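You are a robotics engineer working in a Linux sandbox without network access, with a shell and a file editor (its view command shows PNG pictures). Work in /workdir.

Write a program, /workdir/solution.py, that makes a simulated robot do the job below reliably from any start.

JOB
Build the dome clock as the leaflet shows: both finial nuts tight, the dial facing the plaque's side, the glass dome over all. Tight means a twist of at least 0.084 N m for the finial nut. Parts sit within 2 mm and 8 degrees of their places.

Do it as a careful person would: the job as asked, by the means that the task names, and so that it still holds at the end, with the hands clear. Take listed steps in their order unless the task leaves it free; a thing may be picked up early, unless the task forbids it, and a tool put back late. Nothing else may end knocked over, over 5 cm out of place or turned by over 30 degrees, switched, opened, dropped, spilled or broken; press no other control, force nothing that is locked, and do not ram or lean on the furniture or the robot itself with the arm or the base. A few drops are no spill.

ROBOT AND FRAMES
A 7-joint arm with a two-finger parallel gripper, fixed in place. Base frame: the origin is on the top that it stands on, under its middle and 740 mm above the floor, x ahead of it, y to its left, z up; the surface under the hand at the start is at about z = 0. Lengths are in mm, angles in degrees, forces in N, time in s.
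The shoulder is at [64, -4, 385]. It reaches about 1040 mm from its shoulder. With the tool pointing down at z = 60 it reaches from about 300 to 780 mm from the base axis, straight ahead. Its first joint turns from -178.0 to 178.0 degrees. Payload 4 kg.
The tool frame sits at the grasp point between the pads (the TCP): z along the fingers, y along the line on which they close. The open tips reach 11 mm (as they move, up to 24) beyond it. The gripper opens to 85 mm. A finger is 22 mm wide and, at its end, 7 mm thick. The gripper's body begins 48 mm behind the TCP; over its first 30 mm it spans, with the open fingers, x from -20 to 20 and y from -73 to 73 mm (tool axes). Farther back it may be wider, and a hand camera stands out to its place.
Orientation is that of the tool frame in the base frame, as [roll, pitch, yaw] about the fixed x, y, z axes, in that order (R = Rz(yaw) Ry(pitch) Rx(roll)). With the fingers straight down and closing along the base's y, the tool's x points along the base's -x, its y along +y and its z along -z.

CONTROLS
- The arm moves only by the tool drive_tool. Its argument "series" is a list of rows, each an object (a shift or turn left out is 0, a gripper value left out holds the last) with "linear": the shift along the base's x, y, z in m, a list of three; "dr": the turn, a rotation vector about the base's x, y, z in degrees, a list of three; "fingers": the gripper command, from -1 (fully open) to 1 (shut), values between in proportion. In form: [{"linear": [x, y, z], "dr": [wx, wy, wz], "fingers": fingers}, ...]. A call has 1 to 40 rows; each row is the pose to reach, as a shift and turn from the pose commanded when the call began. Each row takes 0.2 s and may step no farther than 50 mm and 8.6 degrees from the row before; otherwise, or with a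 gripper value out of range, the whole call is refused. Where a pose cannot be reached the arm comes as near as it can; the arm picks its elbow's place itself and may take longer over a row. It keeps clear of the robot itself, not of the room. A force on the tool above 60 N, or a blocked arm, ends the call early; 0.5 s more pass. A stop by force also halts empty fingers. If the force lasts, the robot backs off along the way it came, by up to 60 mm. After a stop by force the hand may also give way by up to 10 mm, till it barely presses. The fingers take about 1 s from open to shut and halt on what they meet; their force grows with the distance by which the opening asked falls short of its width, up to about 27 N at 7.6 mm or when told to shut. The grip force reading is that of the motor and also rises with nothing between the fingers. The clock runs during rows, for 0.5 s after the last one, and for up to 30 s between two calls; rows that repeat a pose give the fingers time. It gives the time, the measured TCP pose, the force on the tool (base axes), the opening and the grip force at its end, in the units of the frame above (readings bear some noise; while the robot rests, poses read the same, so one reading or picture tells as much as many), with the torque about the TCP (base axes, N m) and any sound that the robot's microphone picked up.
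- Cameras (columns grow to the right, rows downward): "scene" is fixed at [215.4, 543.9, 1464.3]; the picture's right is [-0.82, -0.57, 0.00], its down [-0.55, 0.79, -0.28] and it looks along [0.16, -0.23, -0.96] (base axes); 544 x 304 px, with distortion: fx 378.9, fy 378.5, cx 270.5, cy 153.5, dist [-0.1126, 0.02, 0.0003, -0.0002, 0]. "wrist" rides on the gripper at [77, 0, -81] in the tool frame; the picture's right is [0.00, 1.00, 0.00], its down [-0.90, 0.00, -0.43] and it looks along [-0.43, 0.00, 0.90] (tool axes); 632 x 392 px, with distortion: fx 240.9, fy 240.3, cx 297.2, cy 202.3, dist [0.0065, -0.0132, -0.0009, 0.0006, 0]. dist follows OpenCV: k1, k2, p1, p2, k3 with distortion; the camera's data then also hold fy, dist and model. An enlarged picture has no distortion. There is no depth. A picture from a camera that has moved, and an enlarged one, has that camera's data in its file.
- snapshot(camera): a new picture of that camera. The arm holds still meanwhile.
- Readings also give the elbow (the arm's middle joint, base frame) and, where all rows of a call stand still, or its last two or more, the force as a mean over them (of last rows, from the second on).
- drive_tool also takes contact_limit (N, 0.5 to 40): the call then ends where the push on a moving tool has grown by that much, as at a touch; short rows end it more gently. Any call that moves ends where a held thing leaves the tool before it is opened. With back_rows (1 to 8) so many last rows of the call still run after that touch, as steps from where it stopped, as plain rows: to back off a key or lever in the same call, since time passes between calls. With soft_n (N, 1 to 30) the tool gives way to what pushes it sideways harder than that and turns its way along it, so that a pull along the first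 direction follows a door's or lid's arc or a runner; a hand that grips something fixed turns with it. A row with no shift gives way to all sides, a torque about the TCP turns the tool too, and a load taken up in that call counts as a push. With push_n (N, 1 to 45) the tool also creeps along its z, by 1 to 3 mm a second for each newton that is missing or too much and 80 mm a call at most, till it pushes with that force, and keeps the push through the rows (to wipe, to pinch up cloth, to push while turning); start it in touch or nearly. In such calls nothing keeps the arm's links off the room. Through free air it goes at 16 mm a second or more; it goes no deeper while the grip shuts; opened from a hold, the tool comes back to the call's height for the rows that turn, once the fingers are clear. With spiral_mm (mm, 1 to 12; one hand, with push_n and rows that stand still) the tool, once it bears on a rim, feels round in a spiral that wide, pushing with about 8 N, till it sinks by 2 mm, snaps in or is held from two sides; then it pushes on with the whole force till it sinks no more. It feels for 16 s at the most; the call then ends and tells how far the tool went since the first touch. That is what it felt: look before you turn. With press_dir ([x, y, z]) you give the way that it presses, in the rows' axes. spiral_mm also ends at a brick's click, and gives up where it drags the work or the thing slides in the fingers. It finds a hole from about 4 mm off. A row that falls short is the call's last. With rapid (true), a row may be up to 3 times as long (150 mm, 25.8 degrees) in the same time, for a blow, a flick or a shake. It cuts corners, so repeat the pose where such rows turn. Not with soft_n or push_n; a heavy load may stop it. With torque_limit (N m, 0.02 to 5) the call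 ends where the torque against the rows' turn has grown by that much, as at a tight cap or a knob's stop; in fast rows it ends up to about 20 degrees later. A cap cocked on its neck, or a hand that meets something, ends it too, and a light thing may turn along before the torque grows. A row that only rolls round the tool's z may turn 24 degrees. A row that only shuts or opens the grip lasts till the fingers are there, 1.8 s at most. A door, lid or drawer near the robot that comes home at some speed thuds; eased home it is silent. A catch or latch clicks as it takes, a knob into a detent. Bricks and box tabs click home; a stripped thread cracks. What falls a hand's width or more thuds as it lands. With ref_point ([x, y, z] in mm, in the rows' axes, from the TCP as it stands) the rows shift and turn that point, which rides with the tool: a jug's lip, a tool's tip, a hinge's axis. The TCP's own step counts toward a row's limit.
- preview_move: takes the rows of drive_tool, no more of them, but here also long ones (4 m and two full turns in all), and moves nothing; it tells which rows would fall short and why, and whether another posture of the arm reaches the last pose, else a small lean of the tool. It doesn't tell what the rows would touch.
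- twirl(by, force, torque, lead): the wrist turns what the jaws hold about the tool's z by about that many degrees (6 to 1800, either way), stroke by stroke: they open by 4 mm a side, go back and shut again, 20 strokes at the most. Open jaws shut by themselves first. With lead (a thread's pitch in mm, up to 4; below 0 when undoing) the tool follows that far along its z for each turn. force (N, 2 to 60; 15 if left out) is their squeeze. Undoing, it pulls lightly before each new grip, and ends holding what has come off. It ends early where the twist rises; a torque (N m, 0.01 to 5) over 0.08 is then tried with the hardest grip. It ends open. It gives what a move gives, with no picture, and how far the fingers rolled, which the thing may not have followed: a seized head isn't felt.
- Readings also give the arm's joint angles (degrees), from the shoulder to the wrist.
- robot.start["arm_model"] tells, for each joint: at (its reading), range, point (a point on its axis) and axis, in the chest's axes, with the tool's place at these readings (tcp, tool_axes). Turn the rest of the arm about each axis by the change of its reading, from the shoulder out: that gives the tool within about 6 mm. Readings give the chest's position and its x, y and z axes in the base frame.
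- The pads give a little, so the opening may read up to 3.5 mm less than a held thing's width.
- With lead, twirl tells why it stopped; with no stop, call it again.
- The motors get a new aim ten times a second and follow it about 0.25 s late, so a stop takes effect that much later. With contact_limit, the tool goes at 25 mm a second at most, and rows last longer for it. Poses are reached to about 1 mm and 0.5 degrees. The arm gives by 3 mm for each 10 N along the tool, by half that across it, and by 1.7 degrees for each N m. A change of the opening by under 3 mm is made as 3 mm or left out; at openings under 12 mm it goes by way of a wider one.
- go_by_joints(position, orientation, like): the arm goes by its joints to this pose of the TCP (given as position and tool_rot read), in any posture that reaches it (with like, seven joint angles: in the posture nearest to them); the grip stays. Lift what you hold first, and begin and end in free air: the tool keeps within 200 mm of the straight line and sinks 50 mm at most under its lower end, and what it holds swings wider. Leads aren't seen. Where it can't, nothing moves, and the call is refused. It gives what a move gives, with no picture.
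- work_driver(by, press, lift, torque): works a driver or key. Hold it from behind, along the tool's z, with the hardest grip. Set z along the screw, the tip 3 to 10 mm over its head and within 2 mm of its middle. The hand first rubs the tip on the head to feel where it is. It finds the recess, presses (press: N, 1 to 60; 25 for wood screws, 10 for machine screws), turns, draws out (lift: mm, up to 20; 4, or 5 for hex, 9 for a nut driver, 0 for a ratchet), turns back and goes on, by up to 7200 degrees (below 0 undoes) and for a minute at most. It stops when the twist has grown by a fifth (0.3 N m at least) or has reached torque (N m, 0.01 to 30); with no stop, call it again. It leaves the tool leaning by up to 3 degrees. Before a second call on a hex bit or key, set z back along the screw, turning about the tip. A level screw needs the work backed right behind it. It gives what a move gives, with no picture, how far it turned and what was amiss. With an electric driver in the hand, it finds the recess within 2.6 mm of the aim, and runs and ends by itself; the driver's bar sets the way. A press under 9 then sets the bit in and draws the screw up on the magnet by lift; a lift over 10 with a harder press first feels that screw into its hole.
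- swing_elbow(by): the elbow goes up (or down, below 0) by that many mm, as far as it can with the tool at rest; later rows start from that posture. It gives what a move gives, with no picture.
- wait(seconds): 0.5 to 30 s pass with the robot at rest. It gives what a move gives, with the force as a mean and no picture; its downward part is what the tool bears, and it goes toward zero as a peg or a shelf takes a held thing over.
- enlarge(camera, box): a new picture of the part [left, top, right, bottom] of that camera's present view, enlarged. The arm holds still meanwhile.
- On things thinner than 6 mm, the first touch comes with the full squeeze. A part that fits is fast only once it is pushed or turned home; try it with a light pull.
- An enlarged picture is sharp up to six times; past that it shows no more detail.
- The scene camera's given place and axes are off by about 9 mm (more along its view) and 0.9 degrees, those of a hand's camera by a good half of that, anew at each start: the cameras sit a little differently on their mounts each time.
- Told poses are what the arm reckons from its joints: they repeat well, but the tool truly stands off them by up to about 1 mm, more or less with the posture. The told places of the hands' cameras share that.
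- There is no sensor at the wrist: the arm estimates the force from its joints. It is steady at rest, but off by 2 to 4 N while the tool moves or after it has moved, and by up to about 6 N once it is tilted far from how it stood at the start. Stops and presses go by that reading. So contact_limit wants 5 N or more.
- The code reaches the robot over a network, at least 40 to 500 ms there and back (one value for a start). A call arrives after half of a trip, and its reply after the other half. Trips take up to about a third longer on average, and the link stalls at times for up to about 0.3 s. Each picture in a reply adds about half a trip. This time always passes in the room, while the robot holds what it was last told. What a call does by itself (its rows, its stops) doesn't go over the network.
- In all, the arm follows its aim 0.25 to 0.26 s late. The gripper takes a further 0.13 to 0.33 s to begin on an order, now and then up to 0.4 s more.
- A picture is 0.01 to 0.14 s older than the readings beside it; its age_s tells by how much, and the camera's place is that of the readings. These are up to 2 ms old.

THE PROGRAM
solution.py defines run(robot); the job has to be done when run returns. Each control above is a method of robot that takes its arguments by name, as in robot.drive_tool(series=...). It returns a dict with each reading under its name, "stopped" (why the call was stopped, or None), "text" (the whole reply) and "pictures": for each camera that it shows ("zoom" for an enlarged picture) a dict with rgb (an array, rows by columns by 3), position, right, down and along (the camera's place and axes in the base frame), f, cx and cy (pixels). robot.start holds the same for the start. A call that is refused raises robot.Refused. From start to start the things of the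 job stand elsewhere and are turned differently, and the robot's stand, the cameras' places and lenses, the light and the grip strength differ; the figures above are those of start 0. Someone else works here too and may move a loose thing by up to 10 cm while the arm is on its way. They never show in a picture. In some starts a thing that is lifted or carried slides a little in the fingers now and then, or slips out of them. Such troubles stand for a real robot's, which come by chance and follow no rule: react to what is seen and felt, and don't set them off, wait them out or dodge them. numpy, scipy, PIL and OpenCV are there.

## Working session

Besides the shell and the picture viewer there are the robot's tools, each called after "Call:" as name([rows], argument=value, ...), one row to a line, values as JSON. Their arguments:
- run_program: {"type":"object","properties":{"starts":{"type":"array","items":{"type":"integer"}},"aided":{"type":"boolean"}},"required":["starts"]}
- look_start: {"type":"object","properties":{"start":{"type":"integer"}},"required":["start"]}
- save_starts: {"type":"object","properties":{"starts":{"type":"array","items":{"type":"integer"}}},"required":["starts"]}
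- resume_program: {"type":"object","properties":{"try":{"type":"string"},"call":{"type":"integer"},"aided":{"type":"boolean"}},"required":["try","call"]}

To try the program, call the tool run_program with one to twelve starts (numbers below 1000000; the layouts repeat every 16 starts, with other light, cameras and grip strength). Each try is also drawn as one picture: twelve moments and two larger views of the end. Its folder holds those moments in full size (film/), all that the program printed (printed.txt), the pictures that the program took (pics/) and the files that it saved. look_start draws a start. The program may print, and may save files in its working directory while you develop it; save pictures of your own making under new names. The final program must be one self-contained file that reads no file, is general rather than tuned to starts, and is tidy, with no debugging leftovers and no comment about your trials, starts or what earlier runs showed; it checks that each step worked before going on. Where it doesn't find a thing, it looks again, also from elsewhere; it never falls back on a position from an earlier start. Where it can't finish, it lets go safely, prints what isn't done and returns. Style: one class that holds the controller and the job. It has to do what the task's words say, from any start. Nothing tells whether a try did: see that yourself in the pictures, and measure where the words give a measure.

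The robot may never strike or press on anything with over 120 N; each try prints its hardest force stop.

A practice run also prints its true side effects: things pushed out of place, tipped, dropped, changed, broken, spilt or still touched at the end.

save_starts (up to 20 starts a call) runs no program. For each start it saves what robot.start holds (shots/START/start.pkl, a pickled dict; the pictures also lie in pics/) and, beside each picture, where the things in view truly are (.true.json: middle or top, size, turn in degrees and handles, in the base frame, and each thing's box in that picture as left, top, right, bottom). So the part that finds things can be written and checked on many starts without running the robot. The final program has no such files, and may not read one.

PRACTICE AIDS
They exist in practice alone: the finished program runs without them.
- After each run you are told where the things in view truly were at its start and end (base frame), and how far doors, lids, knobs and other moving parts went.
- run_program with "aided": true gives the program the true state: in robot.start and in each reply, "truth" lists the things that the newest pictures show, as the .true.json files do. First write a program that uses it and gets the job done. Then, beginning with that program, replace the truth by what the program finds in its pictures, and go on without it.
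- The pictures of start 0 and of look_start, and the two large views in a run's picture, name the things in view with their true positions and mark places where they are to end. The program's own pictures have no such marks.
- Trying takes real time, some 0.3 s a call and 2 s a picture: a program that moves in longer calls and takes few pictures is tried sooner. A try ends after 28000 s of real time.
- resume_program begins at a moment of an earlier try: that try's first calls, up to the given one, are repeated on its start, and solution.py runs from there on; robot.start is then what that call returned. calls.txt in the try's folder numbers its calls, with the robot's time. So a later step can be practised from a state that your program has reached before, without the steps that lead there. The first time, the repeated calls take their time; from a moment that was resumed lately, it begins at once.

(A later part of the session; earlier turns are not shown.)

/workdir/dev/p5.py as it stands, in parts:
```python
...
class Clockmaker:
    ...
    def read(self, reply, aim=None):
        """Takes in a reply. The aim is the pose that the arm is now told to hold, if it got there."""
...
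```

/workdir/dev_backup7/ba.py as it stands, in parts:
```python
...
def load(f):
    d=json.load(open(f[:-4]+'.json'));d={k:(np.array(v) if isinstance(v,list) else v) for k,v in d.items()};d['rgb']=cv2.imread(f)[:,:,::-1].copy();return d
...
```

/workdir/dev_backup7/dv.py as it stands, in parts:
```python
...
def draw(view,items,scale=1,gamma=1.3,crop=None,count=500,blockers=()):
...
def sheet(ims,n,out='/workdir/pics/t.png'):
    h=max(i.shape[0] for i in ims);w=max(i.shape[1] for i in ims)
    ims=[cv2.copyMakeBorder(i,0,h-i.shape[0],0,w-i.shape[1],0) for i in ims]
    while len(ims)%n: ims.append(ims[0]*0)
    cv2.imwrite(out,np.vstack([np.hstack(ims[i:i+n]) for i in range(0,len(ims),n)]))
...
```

Call:
run_program(starts=[171,172,174,175,176,177,178,179,180,181,182,183])

```text
start 171: the program ran to its end; ended at 5116 s after 2414 calls; force stops 0; side effects: none; picture: runs/033_start171/film.png
truly, at the start (base frame, mm): dome clock base middle [507.0, 145.0, 50.0], turned -120.0 degrees; guard cup middle [491.0, 307.0, 10.0], turned -58.0 degrees; pendulum carrier middle [327.0, 297.0, 29.0], turned 43.0 degrees; pendulum ball middle [485.0, 390.0, 8.0], turned 54.0 degrees; pendulum ball middle [544.0, 484.0, 8.0], turned -158.0 degrees; pendulum ball middle [694.0, 277.0, 17.0], turned 50.0 degrees; column plinth middle [645.0, 500.0, 5.0], turned -144.0 degrees; fluted column middle [704.0, 308.0, 37.0], turned -135.0 degrees; column plinth middle [643.0, 294.0, 14.0], turned 16.0 degrees; fluted column middle [650.0, 255.0, 37.0], turned -135.0 degrees; clock platform middle [322.0, 88.0, 25.0], turned -135.0 degrees; dome clock movement middle [461.0, -30.0, 15.0], turned 27.0 degrees; dial crest middle [333.0, 15.0, 27.0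], turned -135.0 degrees; glass dome middle [276.0, -157.0, 89.0], turned -56.0 degrees; finial nut middle [441.0, 407.0, 7.0], turned -120.0 degrees; finial nut middle [242.0, 168.0, 7.0], turned -15.0 degrees
truly, at the end (base frame, mm): dome clock base middle [508.0, 143.0, 50.0], turned -121.0 degrees; guard cup middle [509.0, 143.0, 27.0], turned -73.0 degrees; pendulum carrier middle [509.0, 143.0, 54.0], turned -31.0 degrees; pendulum ball middle [531.0, 148.0, 44.0], turned -135.0 degrees; pendulum ball middle [515.0, 121.0, 44.0], turned -68.0 degrees; column plinth middle [529.0, 176.0, 25.0], turned -162.0 degrees; fluted column middle [529.0, 176.0, 58.0], turned -136.0 degrees; column plinth middle [489.0, 109.0, 25.0], turned -33.0 degrees; fluted column middle [489.0, 109.0, 58.0], turned -78.0 degrees; clock platform middle [509.0, 143.0, 91.0], turned -121.0 degrees; dome clock movement middle [507.0, 144.0, 117.0], turned -121.0 degrees; dial crest middle [510.0, 142.0, 146.0], turned 59.0 degrees; glass dome middle [510.0, 143.0, 103.0], turned 4.0 degrees; finial nut middle [489.0, 110.0, 102.0], turned 54.0 degrees; finial nut middle [529.0, 176.0, 102.0], turned -42.0 degrees; leaflet middle [682.0, 14.0, 133.0], turned -134.0 degrees
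A mishap: the pendulum ball slipped out of the fingers.
A mishap: the pendulum ball slipped out of the fingers.
A mishap: the finial nut is no longer where it was.
A mishap: the crest does not go on.
A mishap: the crest slipped out of the fingers.
The clock is built.

start 172: the program ran to its end; ended at 3326 s after 1481 calls; force stops 0; side effects: none; picture: runs/033_start172/film.png
truly, at the start (base frame, mm): dome clock base middle [259.0, 412.0, 50.0], turned -169.0 degrees; guard cup middle [94.0, 404.0, 7.0], turned 142.0 degrees; pendulum carrier middle [116.0, 346.0, 29.0], turned -80.0 degrees; pendulum ball middle [419.0, 541.0, 8.0], turned -24.0 degrees; pendulum ball middle [326.0, 625.0, 17.0], turned 73.0 degrees; pendulum ball middle [146.0, 486.0, 8.0], turned 152.0 degrees; pendulum ball middle [274.0, 754.0, 8.0], turned 105.0 degrees; column plinth middle [369.0, 373.0, 5.0], turned -174.0 degrees; fluted column middle [367.0, 658.0, 37.0], turned -85.0 degrees; column plinth middle [452.0, 655.0, 5.0], turned -137.0 degrees; fluted column middle [373.0, 584.0, 37.0], turned -85.0 degrees; clock platform middle [265.0, 240.0, 25.0], turned -90.0 degrees; dome clock movement middle [458.0, 151.0, 27.0], turned 165.0 degrees; dial crest middle [325.0, 196.0, 27.0], turned -90.0 degrees; glass dome middle [226.0, 40.0, 89.0], turned -74.0 degrees; finial nut middle [143.0, 428.0, 7.0], turned 48.0 degrees
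truly, at the end (base frame, mm): dome clock base middle [260.0, 411.0, 50.0], turned -169.0 degrees; guard cup middle [260.0, 410.0, 27.0], turned 174.0 degrees; pendulum carrier middle [260.0, 410.0, 54.0], turned -81.0 degrees; pendulum ball middle [272.0, 428.0, 44.0], turned 105.0 degrees; pendulum ball middle [242.0, 422.0, 44.0], turned -74.0 degrees; column plinth middle [221.0, 403.0, 25.0], turned 167.0 degrees; fluted column middle [298.0, 417.0, 58.0], turned 63.0 degrees; column plinth middle [298.0, 418.0, 25.0], turned -149.0 degrees; fluted column middle [221.0, 403.0, 58.0], turned 133.0 degrees; clock platform middle [260.0, 410.0, 91.0], turned 11.0 degrees; dome clock movement middle [260.0, 412.0, 117.0], turned -169.0 degrees; dial crest middle [260.0, 409.0, 146.0], turned 11.0 degrees; glass dome middle [260.0, 410.0, 103.0], turned -29.0 degrees; finial nut middle [221.0, 403.0, 102.0], turned 86.0 degrees; finial nut middle [298.0, 417.0, 102.0], turned -92.0 degrees; movement parts board middle [295.0, 240.0, 11.0], turned -90.0 degrees
A mishap: the finial nut is no longer where it was.
The clock is built.

start 174: the program ran to its end; ended at 2370 s after 1166 calls; force stops 0; side effects: none; picture: runs/033_start174/film.png
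truly, at the start (base frame, mm): dome clock base middle [569.0, 95.0, 50.0], turned -164.0 degrees; guard cup middle [414.0, 230.0, 7.0], turned 52.0 degrees; pendulum carrier middle [359.0, 172.0, 29.0], turned -88.0 degrees; pendulum ball middle [554.0, 396.0, 8.0], turned -121.0 degrees; pendulum ball middle [602.0, 344.0, 17.0], turned 83.0 degrees; pendulum ball middle [492.0, 273.0, 8.0], turned 74.0 degrees; pendulum ball middle [615.0, -34.0, 8.0], turned -154.0 degrees; column plinth middle [844.0, 243.0, 5.0], turned -66.0 degrees; fluted column middle [773.0, 245.0, 37.0], turned -142.0 degrees; column plinth middle [803.0, 300.0, 9.0], turned -99.0 degrees; fluted column middle [714.0, 199.0, 37.0], turned -142.0 degrees; clock platform middle [393.0, 18.0, 25.0], turned -135.0 degrees; dome clock movement middle [375.0, -172.0, 27.0], turned -125.0 degrees; dial crest middle [404.0, -56.0, 27.0], turned -135.0 degrees; glass dome middle [251.0, -135.0, 89.0], turned -120.0 degrees; finial nut middle [285.0, 113.0, 7.0], turned -48.0 degrees
truly, at the end (base frame, mm): dome clock base middle [568.0, 95.0, 50.0], turned -164.0 degrees; guard cup middle [568.0, 95.0, 27.0], turned 68.0 degrees; pendulum carrier middle [568.0, 95.0, 54.0], turned -76.0 degrees; pendulum ball middle [550.0, 107.0, 44.0], turned 153.0 degrees; pendulum ball middle [587.0, 84.0, 44.0], turned -18.0 degrees; pendulum ball middle [580.0, 114.0, 44.0], turned -167.0 degrees; pendulum ball middle [557.0, 77.0, 44.0], turned -23.0 degrees; column plinth middle [606.0, 105.0, 25.0], turned -67.0 degrees; fluted column middle [606.0, 105.0, 58.0], turned -71.0 degrees; column plinth middle [531.0, 84.0, 25.0], turned 160.0 degrees; fluted column middle [531.0, 84.0, 58.0], turned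 -137.0 degrees; clock platform middle [569.0, 94.0, 91.0], turned -165.0 degrees; dome clock movement middle [568.0, 97.0, 117.0], turned -164.0 degrees; dial crest middle [568.0, 95.0, 146.0], turned 16.0 degrees; glass dome middle [568.0, 94.0, 103.0], turned -74.0 degrees; finial nut middle [606.0, 105.0, 102.0], turned -34.0 degrees
The clock is built.

start 175: the program ran to its end; ended at 2773 s after 1166 calls; force stops 0; side effects: none; picture: runs/033_start175/film.png
truly, at the start (base frame, mm): dome clock base middle [455.0, 37.0, 50.0], turned -131.0 degrees; guard cup middle [660.0, 73.0, 7.0], turned -49.0 degrees; pendulum carrier middle [579.0, 268.0, 36.0], turned -2.0 degrees; pendulum ball middle [557.0, 380.0, 8.0], turned 106.0 degrees; pendulum ball middle [499.0, 168.0, 8.0], turned 46.0 degrees; pendulum ball middle [579.0, -2.0, 8.0], turned 80.0 degrees; pendulum ball middle [587.0, -48.0, 8.0], turned 49.0 degrees; column plinth middle [524.0, -34.0, 5.0], turned 80.0 degrees; fluted column middle [679.0, 239.0, 37.0], turned -119.0 degrees; column plinth middle [506.0, 258.0, 14.0], turned 67.0 degrees; fluted column middle [642.0, 174.0, 37.0], turned -119.0 degrees; clock platform middle [322.0, -53.0, 25.0], turned -135.0 degrees; dome clock movement middle [363.0, 182.0, 27.0], turned -168.0 degrees; dial crest middle [333.0, -126.0, 27.0], turned -135.0 degrees; glass dome middle [228.0, -219.0, 89.0], turned 61.0 degrees; finial nut middle [381.0, -257.0, 7.0], turned -6.0 degrees
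truly, at the end (base frame, mm): dome clock base middle [454.0, 36.0, 50.0], turned -132.0 degrees; pendulum carrier middle [455.0, 35.0, 54.0], turned -42.0 degrees; pendulum ball middle [477.0, 36.0, 44.0], turned 15.0 degrees; pendulum ball middle [456.0, 13.0, 44.0], turned -11.0 degrees; pendulum ball middle [454.0, 57.0, 44.0], turned 134.0 degrees; fluted column middle [481.0, 65.0, 58.0], turned -91.0 degrees; column plinth middle [481.0, 65.0, 25.0], turned 29.0 degrees; clock platform middle [455.0, 35.0, 91.0], turned -132.0 degrees; dome clock movement middle [453.0, 37.0, 117.0], turned -132.0 degrees; dial crest middle [455.0, 35.0, 146.0], turned -132.0 degrees; glass dome middle [454.0, 36.0, 103.0], turned 121.0 degrees; finial nut middle [481.0, 65.0, 102.0], turned -107.0 degrees; movement parts board middle [343.0, -74.0, 11.0], turned -135.0 degrees; leaflet middle [662.0, -157.0, 133.0], turned -134.0 degrees; pendulum parts board middle [582.0, 242.0, 13.0], turned -119.0 degrees
The clock is built.

start 176: the program ran to its end; ended at 2734 s after 1330 calls; force stops 0; side effects: none; picture: runs/033_start176/film.png
truly, at the start (base frame, mm): dome clock base middle [486.0, 109.0, 50.0], turned -45.0 degrees; guard cup middle [626.0, 142.0, 7.0], turned 10.0 degrees; pendulum carrier middle [629.0, 357.0, 38.0], turned 113.0 degrees; pendulum ball middle [370.0, 238.0, 8.0], turned 60.0 degrees; pendulum ball middle [523.0, 470.0, 8.0], turned 22.0 degrees; pendulum ball middle [471.0, 386.0, 8.0], turned 162.0 degrees; column plinth middle [440.0, 239.0, 5.0], turned 80.0 degrees; fluted column middle [668.0, 272.0, 37.0], turned -135.0 degrees; column plinth middle [407.0, 194.0, 5.0], turned 137.0 degrees;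 fluted column middle [615.0, 219.0, 37.0], turned -135.0 degrees; clock platform middle [295.0, 51.0, 25.0], turned -135.0 degrees; dome clock movement middle [300.0, 298.0, 27.0], turned -152.0 degrees; dial crest middle [307.0, -22.0, 27.0], turned -135.0 degrees; glass dome middle [304.0, -209.0, 89.0], turned -170.0 degrees; finial nut middle [453.0, -45.0, 7.0], turned -30.0 degrees; finial nut middle [298.0, 112.0, 16.0], turned -17.0 degrees
truly, at the end (base frame, mm): dome clock base middle [486.0, 110.0, 50.0], turned -45.0 degrees; guard cup middle [486.0, 111.0, 27.0], turned 26.0 degrees; pendulum carrier middle [486.0, 111.0, 54.0], turned 135.0 degrees; pendulum ball middle [486.0, 89.0, 44.0], turned -108.0 degrees; pendulum ball middle [464.0, 111.0, 44.0], turned -179.0 degrees; column plinth middle [459.0, 138.0, 25.0], turned 44.0 degrees; fluted column middle [459.0, 138.0, 58.0], turned -158.0 degrees; column plinth middle [514.0, 83.0, 25.0], turned -179.0 degrees; fluted column middle [514.0, 83.0, 58.0], turned -167.0 degrees; clock platform middle [487.0, 111.0, 91.0], turned 134.0 degrees; dome clock movement middle [485.0, 109.0, 117.0], turned -45.0 degrees; dial crest middle [486.0, 111.0, 146.0], turned 135.0 degrees; glass dome middle [487.0, 110.0, 103.0], turned -110.0 degrees; finial nut middle [514.0, 83.0, 102.0], turned -162.0 degrees; finial nut middle [459.0, 138.0, 102.0], turned 175.0 degrees; leaflet middle [635.0, -41.0, 133.0], turned -135.0 degrees
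The clock is built.

start 177: the program ran to its end; ended at 2910 s after 1413 calls; force stops 0; side effects: none; picture: runs/033_start177/film.png
truly, at the start (base frame, mm): dome clock base middle [339.0, 341.0, 50.0], turned 123.0 degrees; guard cup middle [468.0, 553.0, 7.0], turned -38.0 degrees; pendulum carrier middle [703.0, 446.0, 29.0], turned 104.0 degrees; pendulum ball middle [742.0, 409.0, 8.0], turned -85.0 degrees; pendulum ball middle [621.0, 322.0, 17.0], turned -40.0 degrees; pendulum ball middle [489.0, 156.0, 8.0], turned 143.0 degrees; pendulum ball middle [551.0, 238.0, 8.0], turned 32.0 degrees; column plinth middle [513.0, 200.0, 5.0], turned -85.0 degrees; fluted column middle [671.0, 342.0, 37.0], turned -136.0 degrees; column plinth middle [460.0, 289.0, 5.0], turned 43.0 degrees; fluted column middle [617.0, 289.0, 37.0], turned -136.0 degrees; clock platform middle [268.0, 146.0, 25.0], turned -135.0 degrees; dome clock movement middle [430.0, 52.0, 30.0], turned 134.0 degrees; dial crest middle [279.0, 72.0, 27.0], turned -135.0 degrees; glass dome middle [241.0, -60.0, 89.0], turned -136.0 degrees; finial nut middle [442.0, 166.0, 7.0], turned 138.0 degrees
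truly, at the end (base frame, mm): dome clock base middle [338.0, 341.0, 50.0], turned 123.0 degrees; guard cup middle [337.0, 340.0, 27.0], turned -38.0 degrees; pendulum carrier middle [337.0, 340.0, 54.0], turned 122.0 degrees; pendulum ball middle [342.0, 362.0, 44.0], turned -16.0 degrees; pendulum ball middle [332.0, 319.0, 44.0], turned 29.0 degrees; pendulum ball middle [359.0, 336.0, 44.0], turned -15.0 degrees; column plinth middle [358.0, 308.0, 25.0], turned -49.0 degrees; fluted column middle [359.0, 307.0, 58.0], turned -105.0 degrees; column plinth middle [316.0, 373.0, 25.0], turned -18.0 degrees; fluted column middle [316.0, 373.0, 58.0], turned -105.0 degrees; clock platform middle [337.0, 340.0, 91.0], turned -57.0 degrees; dome clock movement middle [339.0, 342.0, 117.0], turned 123.0 degrees; dial crest middle [337.0, 340.0, 146.0], turned -57.0 degrees; glass dome middle [337.0, 341.0, 103.0], turned -172.0 degrees; finial nut middle [316.0, 373.0, 102.0], turned -140.0 degrees; finial nut middle [359.0, 307.0, 102.0], turned 101.0 degrees
The clock is built.

start 178: the program ran to its end; ended at 5200 s after 2507 calls; force stops 3, the hardest at 61 N; side effects: none; picture: runs/033_start178/film.png
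truly, at the start (base frame, mm): dome clock base middle [306.0, 370.0, 50.0], turned -166.0 degrees; guard cup middle [164.0, 508.0, 7.0], turned 140.0 degrees; pendulum carrier middle [122.0, 569.0, 29.0], turned -112.0 degrees; pendulum ball middle [447.0, 681.0, 17.0], turned -103.0 degrees; pendulum ball middle [126.0, 321.0, 8.0], turned -37.0 degrees; pendulum ball middle [398.0, 507.0, 17.0], turned 57.0 degrees; pendulum ball middle [161.0, 709.0, 8.0], turned -39.0 degrees; column plinth middle [195.0, 421.0, 5.0], turned 115.0 degrees; fluted column middle [424.0, 644.0, 37.0], turned -98.0 degrees; column plinth middle [443.0, 409.0, 5.0], turned 11.0 degrees; fluted column middle [413.0, 570.0, 37.0], turned -98.0 degrees; clock platform middle [284.0, 186.0, 25.0], turned -89.0 degrees; dome clock movement middle [427.0, 318.0, 27.0], turned 98.0 degrees; glass dome middle [327.0, -8.0, 89.0], turned 160.0 degrees; finial nut middle [152.0, 219.0, 7.0], turned -165.0 degrees; finial nut middle [167.0, 45.0, 7.0], turned 114.0 degrees
truly, at the end (base frame, mm): dome clock base middle [306.0, 370.0, 50.0], turned -166.0 degrees; guard cup middle [164.0, 508.0, 7.0], turned 140.0 degrees; pendulum carrier middle [122.0, 569.0, 29.0], turned -112.0 degrees; pendulum ball middle [126.0, 321.0, 8.0], turned -37.0 degrees; pendulum ball middle [398.0, 507.0, 17.0], turned 57.0 degrees; pendulum ball middle [161.0, 709.0, 8.0], turned -39.0 degrees; column plinth middle [195.0, 421.0, 5.0], turned 115.0 degrees; fluted column middle [424.0, 644.0, 37.0], turned -98.0 degrees; column plinth middle [443.0, 409.0, 5.0], turned 11.0 degrees; fluted column middle [413.0, 570.0, 37.0], turned -98.0 degrees; clock platform middle [284.0, 186.0, 25.0], turned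 -89.0 degrees; dome clock movement middle [427.0, 318.0, 27.0], turned 98.0 degrees; dial crest middle [344.0, 143.0, 27.0], turned -89.0 degrees; glass dome middle [327.0, -8.0, 89.0], turned 160.0 degrees; finial nut middle [152.0, 219.0, 7.0], turned -165.0 degrees; finial nut middle [167.0, 45.0, 7.0], turned 114.0 degrees
A mishap: a move was stopped: it fell short.
A mishap: a move was stopped: it fell short.
A mishap: a move was stopped: it fell short.
A mishap: a move was stopped: it fell short.
A mishap: a move was stopped: it fell short.
A mishap: a move was stopped: the force on the tool passed its limit at 60 N (the readings are from after the stop); the commanded pose is now the measured one.
A mishap: a move was stopped: the force on the tool passed its limit at 60 N (the readings are from after the stop); the commanded pose is now the measured one.
A mishap: a move was stopped: it fell short.
A mishap: a move was stopped: the force on the tool passed its limit at 61 N (the readings are from after the stop); the commanded pose is now the measured one.
A mishap: a move was stopped: it fell short.
A mishap: a move was stopped: it fell short.
A mishap: a move was stopped: it fell short.
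Not fitted: guard cup, pendulum carrier, pendulum ball, pendulum ball, pendulum ball, pendulum ball, column plinth, column plinth, fluted column, fluted column, platform, finial nut, finial nut, movement, crest, glass dome.

start 179: the program ran to its end; ended at 2949 s after 1365 calls; force stops 0; side effects: none; picture: runs/033_start179/film.png
truly, at the start (base frame, mm): dome clock base middle [509.0, 156.0, 50.0], turned -135.0 degrees; guard cup middle [664.0, 113.0, 7.0], turned 167.0 degrees; pendulum carrier middle [455.0, 252.0, 29.0], turned -54.0 degrees; pendulum ball middle [450.0, 318.0, 8.0], turned 164.0 degrees; pendulum ball middle [756.0, 441.0, 8.0], turned -71.0 degrees; pendulum ball middle [710.0, 151.0, 8.0], turned -7.0 degrees; pendulum ball middle [690.0, 268.0, 17.0], turned 154.0 degrees; column plinth middle [412.0, 485.0, 5.0], turned -125.0 degrees; fluted column middle [760.0, 300.0, 37.0], turned -133.0 degrees; column plinth middle [536.0, 38.0, 5.0], turned -47.0 degrees; fluted column middle [709.0, 246.0, 37.0], turned -133.0 degrees; clock platform middle [356.0, 40.0, 25.0], turned -140.0 degrees; dome clock movement middle [294.0, 272.0, 27.0], turned 11.0 degrees; dial crest middle [362.0, -34.0, 27.0], turned -140.0 degrees; glass dome middle [262.0, -114.0, 89.0], turned -113.0 degrees; finial nut middle [389.0, -93.0, 16.0], turned 47.0 degrees
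truly, at the end (base frame, mm): dome clock base middle [509.0, 156.0, 50.0], turned -135.0 degrees; pendulum ball middle [509.0, 132.0, 44.0], turned 101.0 degrees; pendulum ball middle [509.0, 177.0, 44.0], turned -136.0 degrees; pendulum ball middle [531.0, 155.0, 44.0], turned -18.0 degrees; column plinth middle [537.0, 183.0, 25.0], turned -166.0 degrees; fluted column middle [537.0, 183.0, 58.0], turned -1.0 degrees; clock platform middle [509.0, 155.0, 91.0], turned -135.0 degrees; dome clock movement middle [508.0, 156.0, 117.0], turned -135.0 degrees; dial crest middle [510.0, 154.0, 146.0], turned -134.0 degrees; glass dome middle [510.0, 155.0, 103.0], turned -68.0 degrees; finial nut middle [537.0, 183.0, 102.0], turned -90.0 degrees; leaflet middle [706.0, -41.0, 133.0], turned -135.0 degrees; movement parts board middle [376.0, 18.0, 11.0], turned -140.0 degrees; pendulum parts board middle [667.0, 326.0, 13.0], turned -133.0 degrees
A mishap: the pendulum carrier slipped out of the fingers.
A mishap: the ball is no longer where it was.
A mishap: the crest slipped out of the fingers.
The clock is built.

start 180: the program ran to its end; ended at 3146 s after 1648 calls; force stops 0; side effects: none; picture: runs/033_start180/film.png
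truly, at the start (base frame, mm): dome clock base middle [532.0, 75.0, 50.0], turned 42.0 degrees; guard cup middle [820.0, 252.0, 7.0], turned -10.0 degrees; pendulum carrier middle [488.0, 311.0, 29.0], turned 64.0 degrees; pendulum ball middle [428.0, 189.0, 8.0], turned 170.0 degrees; pendulum ball middle [512.0, 215.0, 8.0], turned 100.0 degrees; pendulum ball middle [801.0, 261.0, 8.0], turned -174.0 degrees; pendulum ball middle [660.0, 206.0, 17.0], turned -30.0 degrees; column plinth middle [594.0, 251.0, 14.0], turned -126.0 degrees; fluted column middle [744.0, 191.0, 37.0], turned -136.0 degrees; column plinth middle [621.0, 15.0, 5.0], turned -27.0 degrees; fluted column middle [690.0, 139.0, 37.0], turned -136.0 degrees; clock platform middle [377.0, -22.0, 25.0], turned -136.0 degrees; dome clock movement middle [406.0, 145.0, 27.0], turned -35.0 degrees; dial crest middle [387.0, -96.0, 27.0], turned -136.0 degrees; glass dome middle [216.0, -156.0, 89.0], turned -118.0 degrees; finial nut middle [287.0, 164.0, 7.0], turned -66.0 degrees
truly, at the end (base frame, mm): dome clock base middle [533.0, 75.0, 50.0], turned 41.0 degrees; guard cup middle [533.0, 76.0, 27.0], turned -145.0 degrees; pendulum carrier middle [533.0, 76.0, 54.0], turned 41.0 degrees; pendulum ball middle [531.0, 54.0, 44.0], turned -135.0 degrees; pendulum ball middle [535.0, 98.0, 44.0], turned -176.0 degrees; pendulum ball middle [555.0, 74.0, 44.0], turned -132.0 degrees; pendulum ball middle [512.0, 78.0, 44.0], turned -124.0 degrees; fluted column middle [503.0, 51.0, 58.0], turned -159.0 degrees; column plinth middle [562.0, 101.0, 25.0], turned -94.0 degrees; fluted column middle [562.0, 101.0, 58.0], turned -123.0 degrees; clock platform middle [532.0, 76.0, 91.0],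 turned -139.0 degrees; dome clock movement middle [534.0, 74.0, 117.0], turned 41.0 degrees; dial crest middle [532.0, 76.0, 146.0], turned -139.0 degrees; glass dome middle [533.0, 75.0, 103.0], turned -73.0 degrees; finial nut middle [562.0, 102.0, 102.0], turned -155.0 degrees; finial nut middle [503.0, 50.0, 102.0], turned -49.0 degrees
A mishap: the finial nut slipped out of the fingers.
A mishap: the finial nut does not go on.
The clock is built.

start 181: the program ran to its end; ended at 2817 s after 1419 calls; force stops 0; side effects: none; picture: runs/033_start181/film.png
truly, at the start (base frame, mm): dome clock base middle [464.0, 123.0, 50.0], turned -133.0 degrees; guard cup middle [539.0, 199.0, 12.0], turned 6.0 degrees; pendulum carrier middle [678.0, 251.0, 38.0], turned -141.0 degrees; pendulum ball middle [754.0, 149.0, 8.0], turned -28.0 degrees; pendulum ball middle [308.0, 163.0, 8.0], turned -166.0 degrees; pendulum ball middle [602.0, 375.0, 17.0], turned -21.0 degrees; pendulum ball middle [608.0, 81.0, 8.0], turned 120.0 degrees; column plinth middle [436.0, 340.0, 5.0], turned 35.0 degrees; fluted column middle [743.0, 260.0, 37.0], turned -118.0 degrees; column plinth middle [535.0, 375.0, 5.0], turned 31.0 degrees; fluted column middle [708.0, 194.0, 37.0], turned -118.0 degrees; clock platform middle [350.0, -11.0, 25.0], turned -133.0 degrees; dome clock movement middle [354.0, 221.0, 27.0], turned -122.0 degrees; dial crest middle [364.0, -84.0, 27.0], turned -133.0 degrees; glass dome middle [288.0, -243.0, 89.0], turned 161.0 degrees; finial nut middle [450.0, -140.0, 7.0], turned -159.0 degrees
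truly, at the end (base frame, mm): dome clock base middle [464.0, 123.0, 50.0], turned -133.0 degrees; pendulum ball middle [443.0, 121.0, 44.0], turned 54.0 degrees; pendulum ball middle [487.0, 122.0, 44.0], turned -21.0 degrees; pendulum ball middle [466.0, 100.0, 44.0], turned 21.0 degrees; column plinth middle [439.0, 94.0, 25.0], turned -36.0 degrees; fluted column middle [438.0, 93.0, 58.0], turned -72.0 degrees; clock platform middle [465.0, 122.0, 91.0], turned -133.0 degrees; dome clock movement middle [464.0, 124.0, 117.0], turned -133.0 degrees; dial crest middle [466.0, 122.0, 146.0], turned -133.0 degrees; glass dome middle [465.0, 122.0, 103.0], turned -139.0 degrees; finial nut middle [438.0, 94.0, 102.0], turned 144.0 degrees; movement parts board middle [372.0, -31.0, 11.0], turned -133.0 degrees; leaflet middle [671.0, -77.0, 133.0], turned -135.0 degrees; pendulum parts board middle [646.0, 259.0, 13.0], turned -118.0 degrees
The clock is built.

start 182: the program ran to its end; ended at 4980 s after 2411 calls; force stops 0; side effects: none; picture: runs/033_start182/film.png
truly, at the start (base frame, mm): dome clock base middle [566.0, 101.0, 50.0], turned -135.0 degrees; guard cup middle [719.0, 129.0, 11.0], turned -43.0 degrees; pendulum carrier middle [518.0, 354.0, 29.0], turned 139.0 degrees; pendulum ball middle [776.0, 391.0, 8.0], turned 124.0 degrees; pendulum ball middle [764.0, 353.0, 8.0], turned -13.0 degrees; pendulum ball middle [530.0, 340.0, 8.0], turned 45.0 degrees; pendulum ball middle [627.0, 432.0, 8.0], turned 117.0 degrees; column plinth middle [653.0, 271.0, 14.0], turned -11.0 degrees; fluted column middle [774.0, 237.0, 37.0], turned -135.0 degrees; column plinth middle [451.0, 362.0, 5.0], turned 168.0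 degrees; fluted column middle [721.0, 184.0, 37.0], turned -135.0 degrees; clock platform middle [325.0, 52.0, 25.0], turned -131.0 degrees; dome clock movement middle [680.0, 59.0, 27.0], turned -21.0 degrees; dial crest middle [341.0, -20.0, 27.0], turned -131.0 degrees; glass dome middle [241.0, -147.0, 89.0], turned -40.0 degrees; finial nut middle [475.0, 295.0, 7.0], turned -122.0 degrees
truly, at the end (base frame, mm): dome clock base middle [566.0, 101.0, 50.0], turned -135.0 degrees; guard cup middle [566.0, 100.0, 27.0], turned -144.0 degrees; pendulum carrier middle [566.0, 101.0, 54.0], turned 135.0 degrees; pendulum ball middle [565.0, 78.0, 44.0], turned -45.0 degrees; pendulum ball middle [588.0, 101.0, 44.0], turned -137.0 degrees; column plinth middle [539.0, 73.0, 25.0], turned 10.0 degrees; fluted column middle [593.0, 128.0, 58.0], turned -170.0 degrees; column plinth middle [593.0, 128.0, 25.0], turned 133.0 degrees; clock platform middle [566.0, 100.0, 91.0], turned -135.0 degrees; dome clock movement middle [564.0, 102.0, 117.0], turned -135.0 degrees; dial crest middle [566.0, 100.0, 146.0], turned -134.0 degrees; glass dome middle [567.0, 100.0, 103.0], turned 24.0 degrees; finial nut middle [594.0, 128.0, 102.0], turned -4.0 degrees; finial nut middle [539.0, 73.0, 102.0], turned 21.0 degrees; leaflet middle [742.0, -78.0, 133.0], turned -135.0 degrees; pendulum parts board middle [683.0, 265.0, 13.0], turned -135.0 degrees
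A mishap: the guard cup slipped out of the fingers.
A mishap: the pendulum ball is no longer where it was.
A mishap: the pendulum ball slipped out of the fingers.
A mishap: the pendulum ball slipped out of the fingers.
A mishap: the pendulum ball slipped out of the fingers.
The clock is built.

start 183: the program ran to its end; ended at 2654 s after 1243 calls; force stops 0; side effects: none; picture: runs/033_start183/film.png
truly, at the start (base frame, mm): dome clock base middle [473.0, 149.0, 50.0], turned -134.0 degrees; guard cup middle [716.0, 288.0, 16.0], turned -80.0 degrees; pendulum carrier middle [517.0, 480.0, 29.0], turned 50.0 degrees; pendulum ball middle [571.0, 274.0, 17.0], turned -88.0 degrees; pendulum ball middle [499.0, 422.0, 8.0], turned -160.0 degrees; pendulum ball middle [658.0, 391.0, 8.0], turned 50.0 degrees; pendulum ball middle [303.0, 265.0, 8.0], turned -170.0 degrees; column plinth middle [648.0, 430.0, 5.0], turned 144.0 degrees; fluted column middle [668.0, 272.0, 37.0], turned -135.0 degrees; column plinth middle [749.0, 203.0, 5.0], turned -153.0 degrees; fluted column middle [615.0, 219.0, 37.0], turned -135.0 degrees; clock platform middle [305.0, 49.0, 25.0], turned -136.0 degrees; dome clock movement middle [172.0, 259.0, 27.0], turned 43.0 degrees; dial crest middle [315.0, -25.0, 27.0], turned -136.0 degrees; glass dome middle [196.0, -125.0, 89.0], turned 152.0 degrees; finial nut middle [310.0, 196.0, 7.0], turned -108.0 degrees
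truly, at the end (base frame, mm): dome clock base middle [473.0, 150.0, 50.0], turned -133.0 degrees; guard cup middle [474.0, 150.0, 27.0], turned -81.0 degrees; pendulum carrier middle [474.0, 150.0, 54.0], turned 46.0 degrees; pendulum ball middle [475.0, 127.0, 44.0], turned -34.0 degrees; pendulum ball middle [497.0, 150.0, 44.0], turned -115.0 degrees; pendulum ball middle [474.0, 172.0, 44.0], turned -88.0 degrees; column plinth middle [501.0, 177.0, 25.0], turned 134.0 degrees; fluted column middle [501.0, 178.0, 58.0], turned -120.0 degrees; clock platform middle [474.0, 150.0, 91.0], turned -133.0 degrees; dome clock movement middle [472.0, 152.0, 117.0], turned -133.0 degrees; dial crest middle [474.0, 150.0, 146.0], turned 47.0 degrees; glass dome middle [474.0, 150.0, 103.0], turned -148.0 degrees; finial nut middle [501.0, 178.0, 102.0], turned -151.0 degrees; leaflet middle [639.0, -35.0, 133.0], turned -137.0 degrees; pendulum parts board middle [576.0, 301.0, 13.0], turned -135.0 degrees; movement parts board middle [325.0, 27.0, 11.0], turned -136.0 degrees
The clock is built.
```

View /workdir/runs/033_start178/film.png

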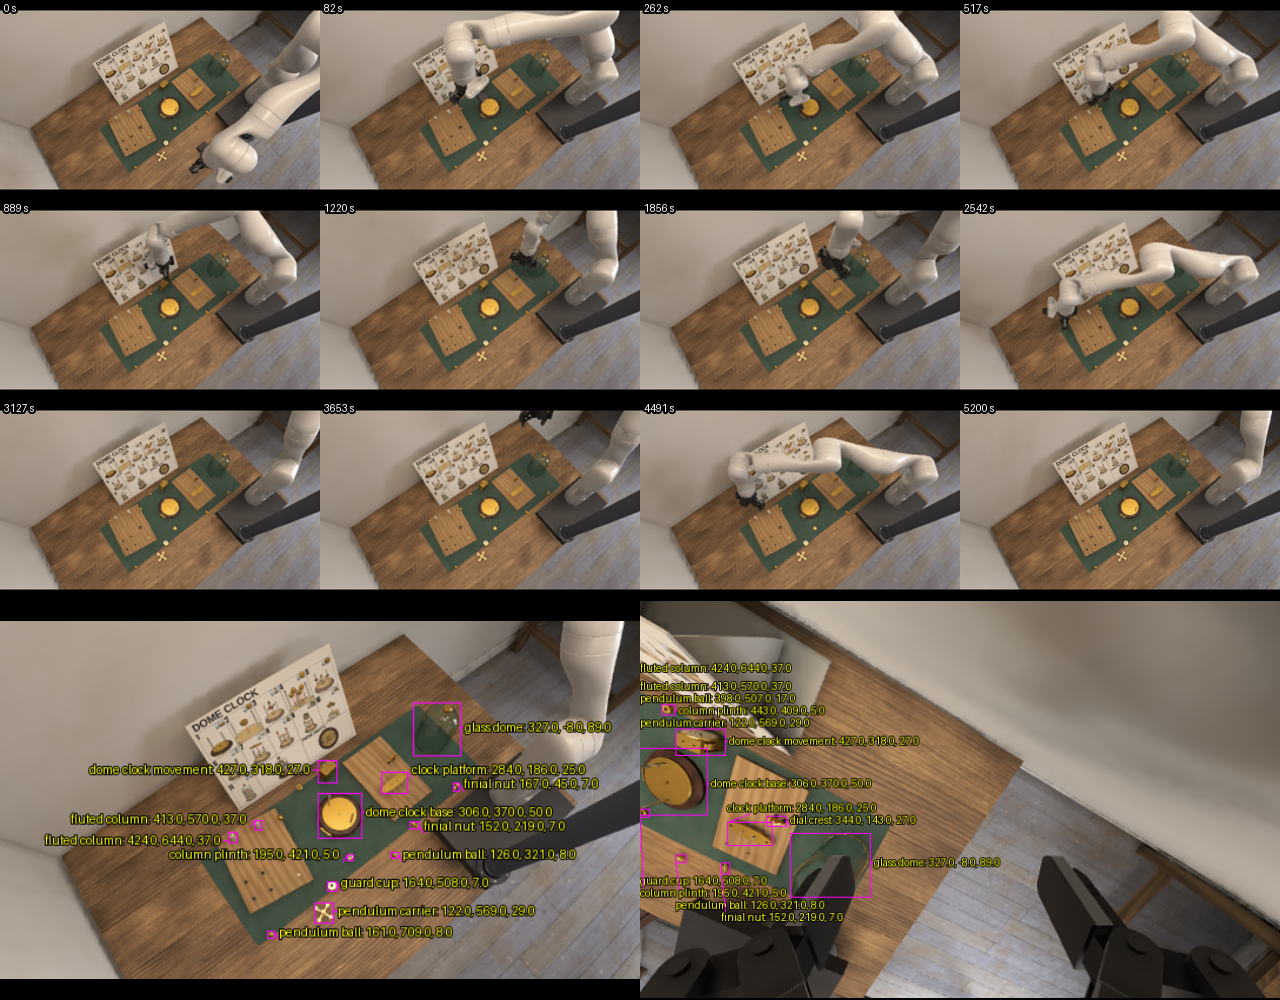

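```bash
cd /workdir; ls runs/033_start178 runs/033_start178/film; ls runs/033_start178/pics | wc -l; head -150 runs/033_start178/calls.txt | awk '{printf "%s:%s:%s ", $1,$2,substr($4,1,3)}'; echo; grep -v -E "drive_tool$|go_by_joints$|enlarge$" runs/033_start178/calls.txt | head
```

```text
runs/033_start178:
calls.txt
film
film.png
pics
printed.txt
solution.py

runs/033_start178/film:
00_0s.png
01_82s.png
02_262s.png
03_517s.png
04_889s.png
05_1220s.png
06_1856s.png
07_2542s.png
08_3127s.png
09_3653s.png
10_4491s.png
11_5200s.png
2022
1:0.2:enl 2:0.8:enl 3:3.7:dri 4:6.9:go_ 5:8.3:dri 6:8.8:enl 7:13.3:go_ 8:17.4:go_ 9:19.0:dri 10:19.4:enl 11:23.8:go_ 12:28.0:go_ 13:29.5:dri 14:29.9:enl 15:33.3:go_ 16:34.8:dri 17:35.3:enl 18:36.0:enl 19:36.7:enl 20:37.4:enl 21:41.3:go_ 22:42.9:dri 23:43.4:enl 24:44.1:enl 25:44.6:enl 26:45.3:enl 27:48.6:go_ 28:51.5:go_ 29:53.1:dri 30:53.5:enl 31:54.1:enl 32:54.8:enl 33:55.4:enl 34:58.3:go_ 35:59.9:dri 36:60.3:enl 37:60.9:enl 38:61.5:enl 39:62.2:enl 40:66.4:go_ 41:68.0:dri 42:68.4:enl 43:69.0:enl 44:69.7:enl 45:70.3:enl 46:74.5:go_ 47:76.0:dri 48:76.5:enl 49:77.1:enl 50:77.7:enl 51:78.2:enl 52:82.3:go_ 53:83.9:dri 54:84.3:enl 55:85.0:enl 56:85.6:enl 57:86.1:enl 58:89.2:go_ 59:90.7:dri 60:91.1:enl 61:91.8:enl 62:92.4:enl 63:93.0:enl 64:110.1:go_ 65:113.8:go_ 66:117.5:go_ 67:119.1:dri 68:119.6:enl 69:123.2:go_ 70:124.7:dri 71:125.2:enl 72:128.7:go_ 73:131.7:go_ 74:133.3:dri 75:133.7:enl 76:138.6:go_ 77:140.2:dri 78:140.6:enl 79:142.5:dri 80:146.8:go_ 81:151.1:go_ 82:152.6:dri 83:152.9:enl 84:158.2:go_ 85:162.8:go_ 86:167.2:go_ 87:168.7:dri 88:169.2:enl 89:175.1:dri 90:177.7:go_ 91:179.3:dri 92:179.7:enl 93:184.3:go_ 94:188.4:go_ 95:189.8:dri 96:190.3:enl 97:193.7:go_ 98:196.6:go_ 99:198.2:dri 100:198.7:enl 101:202.9:go_ 102:204.4:dri 103:204.9:enl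 104:208.7:go_ 105:212.1:go_ 106:213.7:dri 107:214.1:enl 108:218.7:go_ 109:223.0:go_ 110:227.2:go_ 111:228.7:dri 112:229.2:enl 113:232.4:dri 114:235.0:go_ 115:236.7:dri 116:237.1:enl 117:239.3:dri 118:243.7:go_ 119:248.0:go_ 120:249.5:dri 121:249.9:enl 122:253.5:go_ 123:256.6:go_ 124:258.3:dri 125:258.8:enl 126:261.9:dri 127:265.4:go_ 128:268.7:go_ 129:270.3:dri 130:270.7:enl 131:273.1:dri 132:276.8:go_ 133:278.3:dri 134:278.7:enl 135:280.8:dri 136:284.2:go_ 137:288.2:go_ 138:289.7:dri 139:290.1:enl 140:293.4:go_ 141:294.9:dri 142:295.4:enl 143:298.4:go_ 144:299.9:dri 145:300.3:enl 146:302.5:dri 147:306.8:go_ 148:311.0:go_ 149:314.9:go_ 150:316.4:dri 
```

```bash
cd /workdir && ls runs/033_start178/pics | head -12; cat > dev/t75.py <<'E'
exec(open('/workdir/dev/sv.py').read())
run='033_start178'
files=sorted(glob.glob(f'/workdir/runs/{run}/pics/*_zoom.png'),key=lambda f:int(os.path.basename(f).split('_')[0]))
print([os.path.basename(f)[:4] for f in files[:45]])
V=[load(f) for f in files[:37]]
for v in V: print(v.name,v.told[:3,3].round(),round(v.f),end=' | ')
sheet([cv2.resize(draw(v,[],1,1.0),(420,260)) for v in V[:5]+V[5::4]],4)
E
python3 dev/t75.py
```

```text
000_scene.json
000_scene.png
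000_wrist.json
000_wrist.png
001_zoom.json
001_zoom.png
002_zoom.json
002_zoom.png
007_zoom.json
007_zoom.png
013_zoom.json
013_zoom.png
['001_', '002_', '007_', '013_', '018_', '022_', '023_', '024_', '025_', '029_', '030_', '031_', '032_', '037_', '038_', '040_', '041_', '045_', '046_', '047_', '048_', '052_', '053_', '054_', '055_', '059_', '060_', '061_', '062_', '066_', '067_', '068_', '069_', '073_', '074_', '075_', '076_', '083_', '087_', '092_', '096_', '102_', '108_', '113_', '118_']
001_zoom [  80.  610. 1025.] 290 | 002_zoom [-72. 460. 365.] 207 | 007_zoom [243. 222. 441.] 207 | 013_zoom [376. 240. 441.] 207 | 018_zoom [324. 116. 441.] 207 | 022_zoom [333. -64. 421.] 207 | 023_zoom [333. -64. 421.] 454 | 024_zoom [333. -64. 421.] 454 | 025_zoom [333. -64. 421.] 475 | 029_zoom [318. 240. 422.] 207 | 030_zoom [318. 240. 422.] 454 | 031_zoom [318. 240. 422.] 454 | 032_zoom [318. 240. 422.] 475 | 037_zoom [312. 479. 421.] 207 | 038_zoom [312. 479. 421.] 454 | 040_zoom [312. 479. 421.] 454 | 041_zoom [312. 479. 421.] 475 | 045_zoom [355. 230. 421.] 207 | 046_zoom [355. 230. 421.] 454 | 047_zoom [355. 230. 421.] 454 | 048_zoom [355. 230. 421.] 475 | 052_zoom [440. -48. 421.] 207 | 053_zoom [440. -48. 421.] 454 | 054_zoom [440. -48. 421.] 454 | 055_zoom [440. -48. 421.] 475 | 059_zoom [334. 200. 421.] 207 | 060_zoom [334. 200. 421.] 454 | 061_zoom [334. 200. 421.] 454 | 062_zoom [334. 200. 421.] 475 | 066_zoom [259. 471. 422.] 207 | 067_zoom [259. 471. 422.] 454 | 068_zoom [259. 471. 422.] 454 | 069_zoom [259. 471. 422.] 475 | 073_zoom [293. 214. 421.] 207 | 074_zoom [293. 214. 421.] 454 | 075_zoom [293. 214. 421.] 454 | 076_zoom [293. 214. 421.] 475 | 
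```

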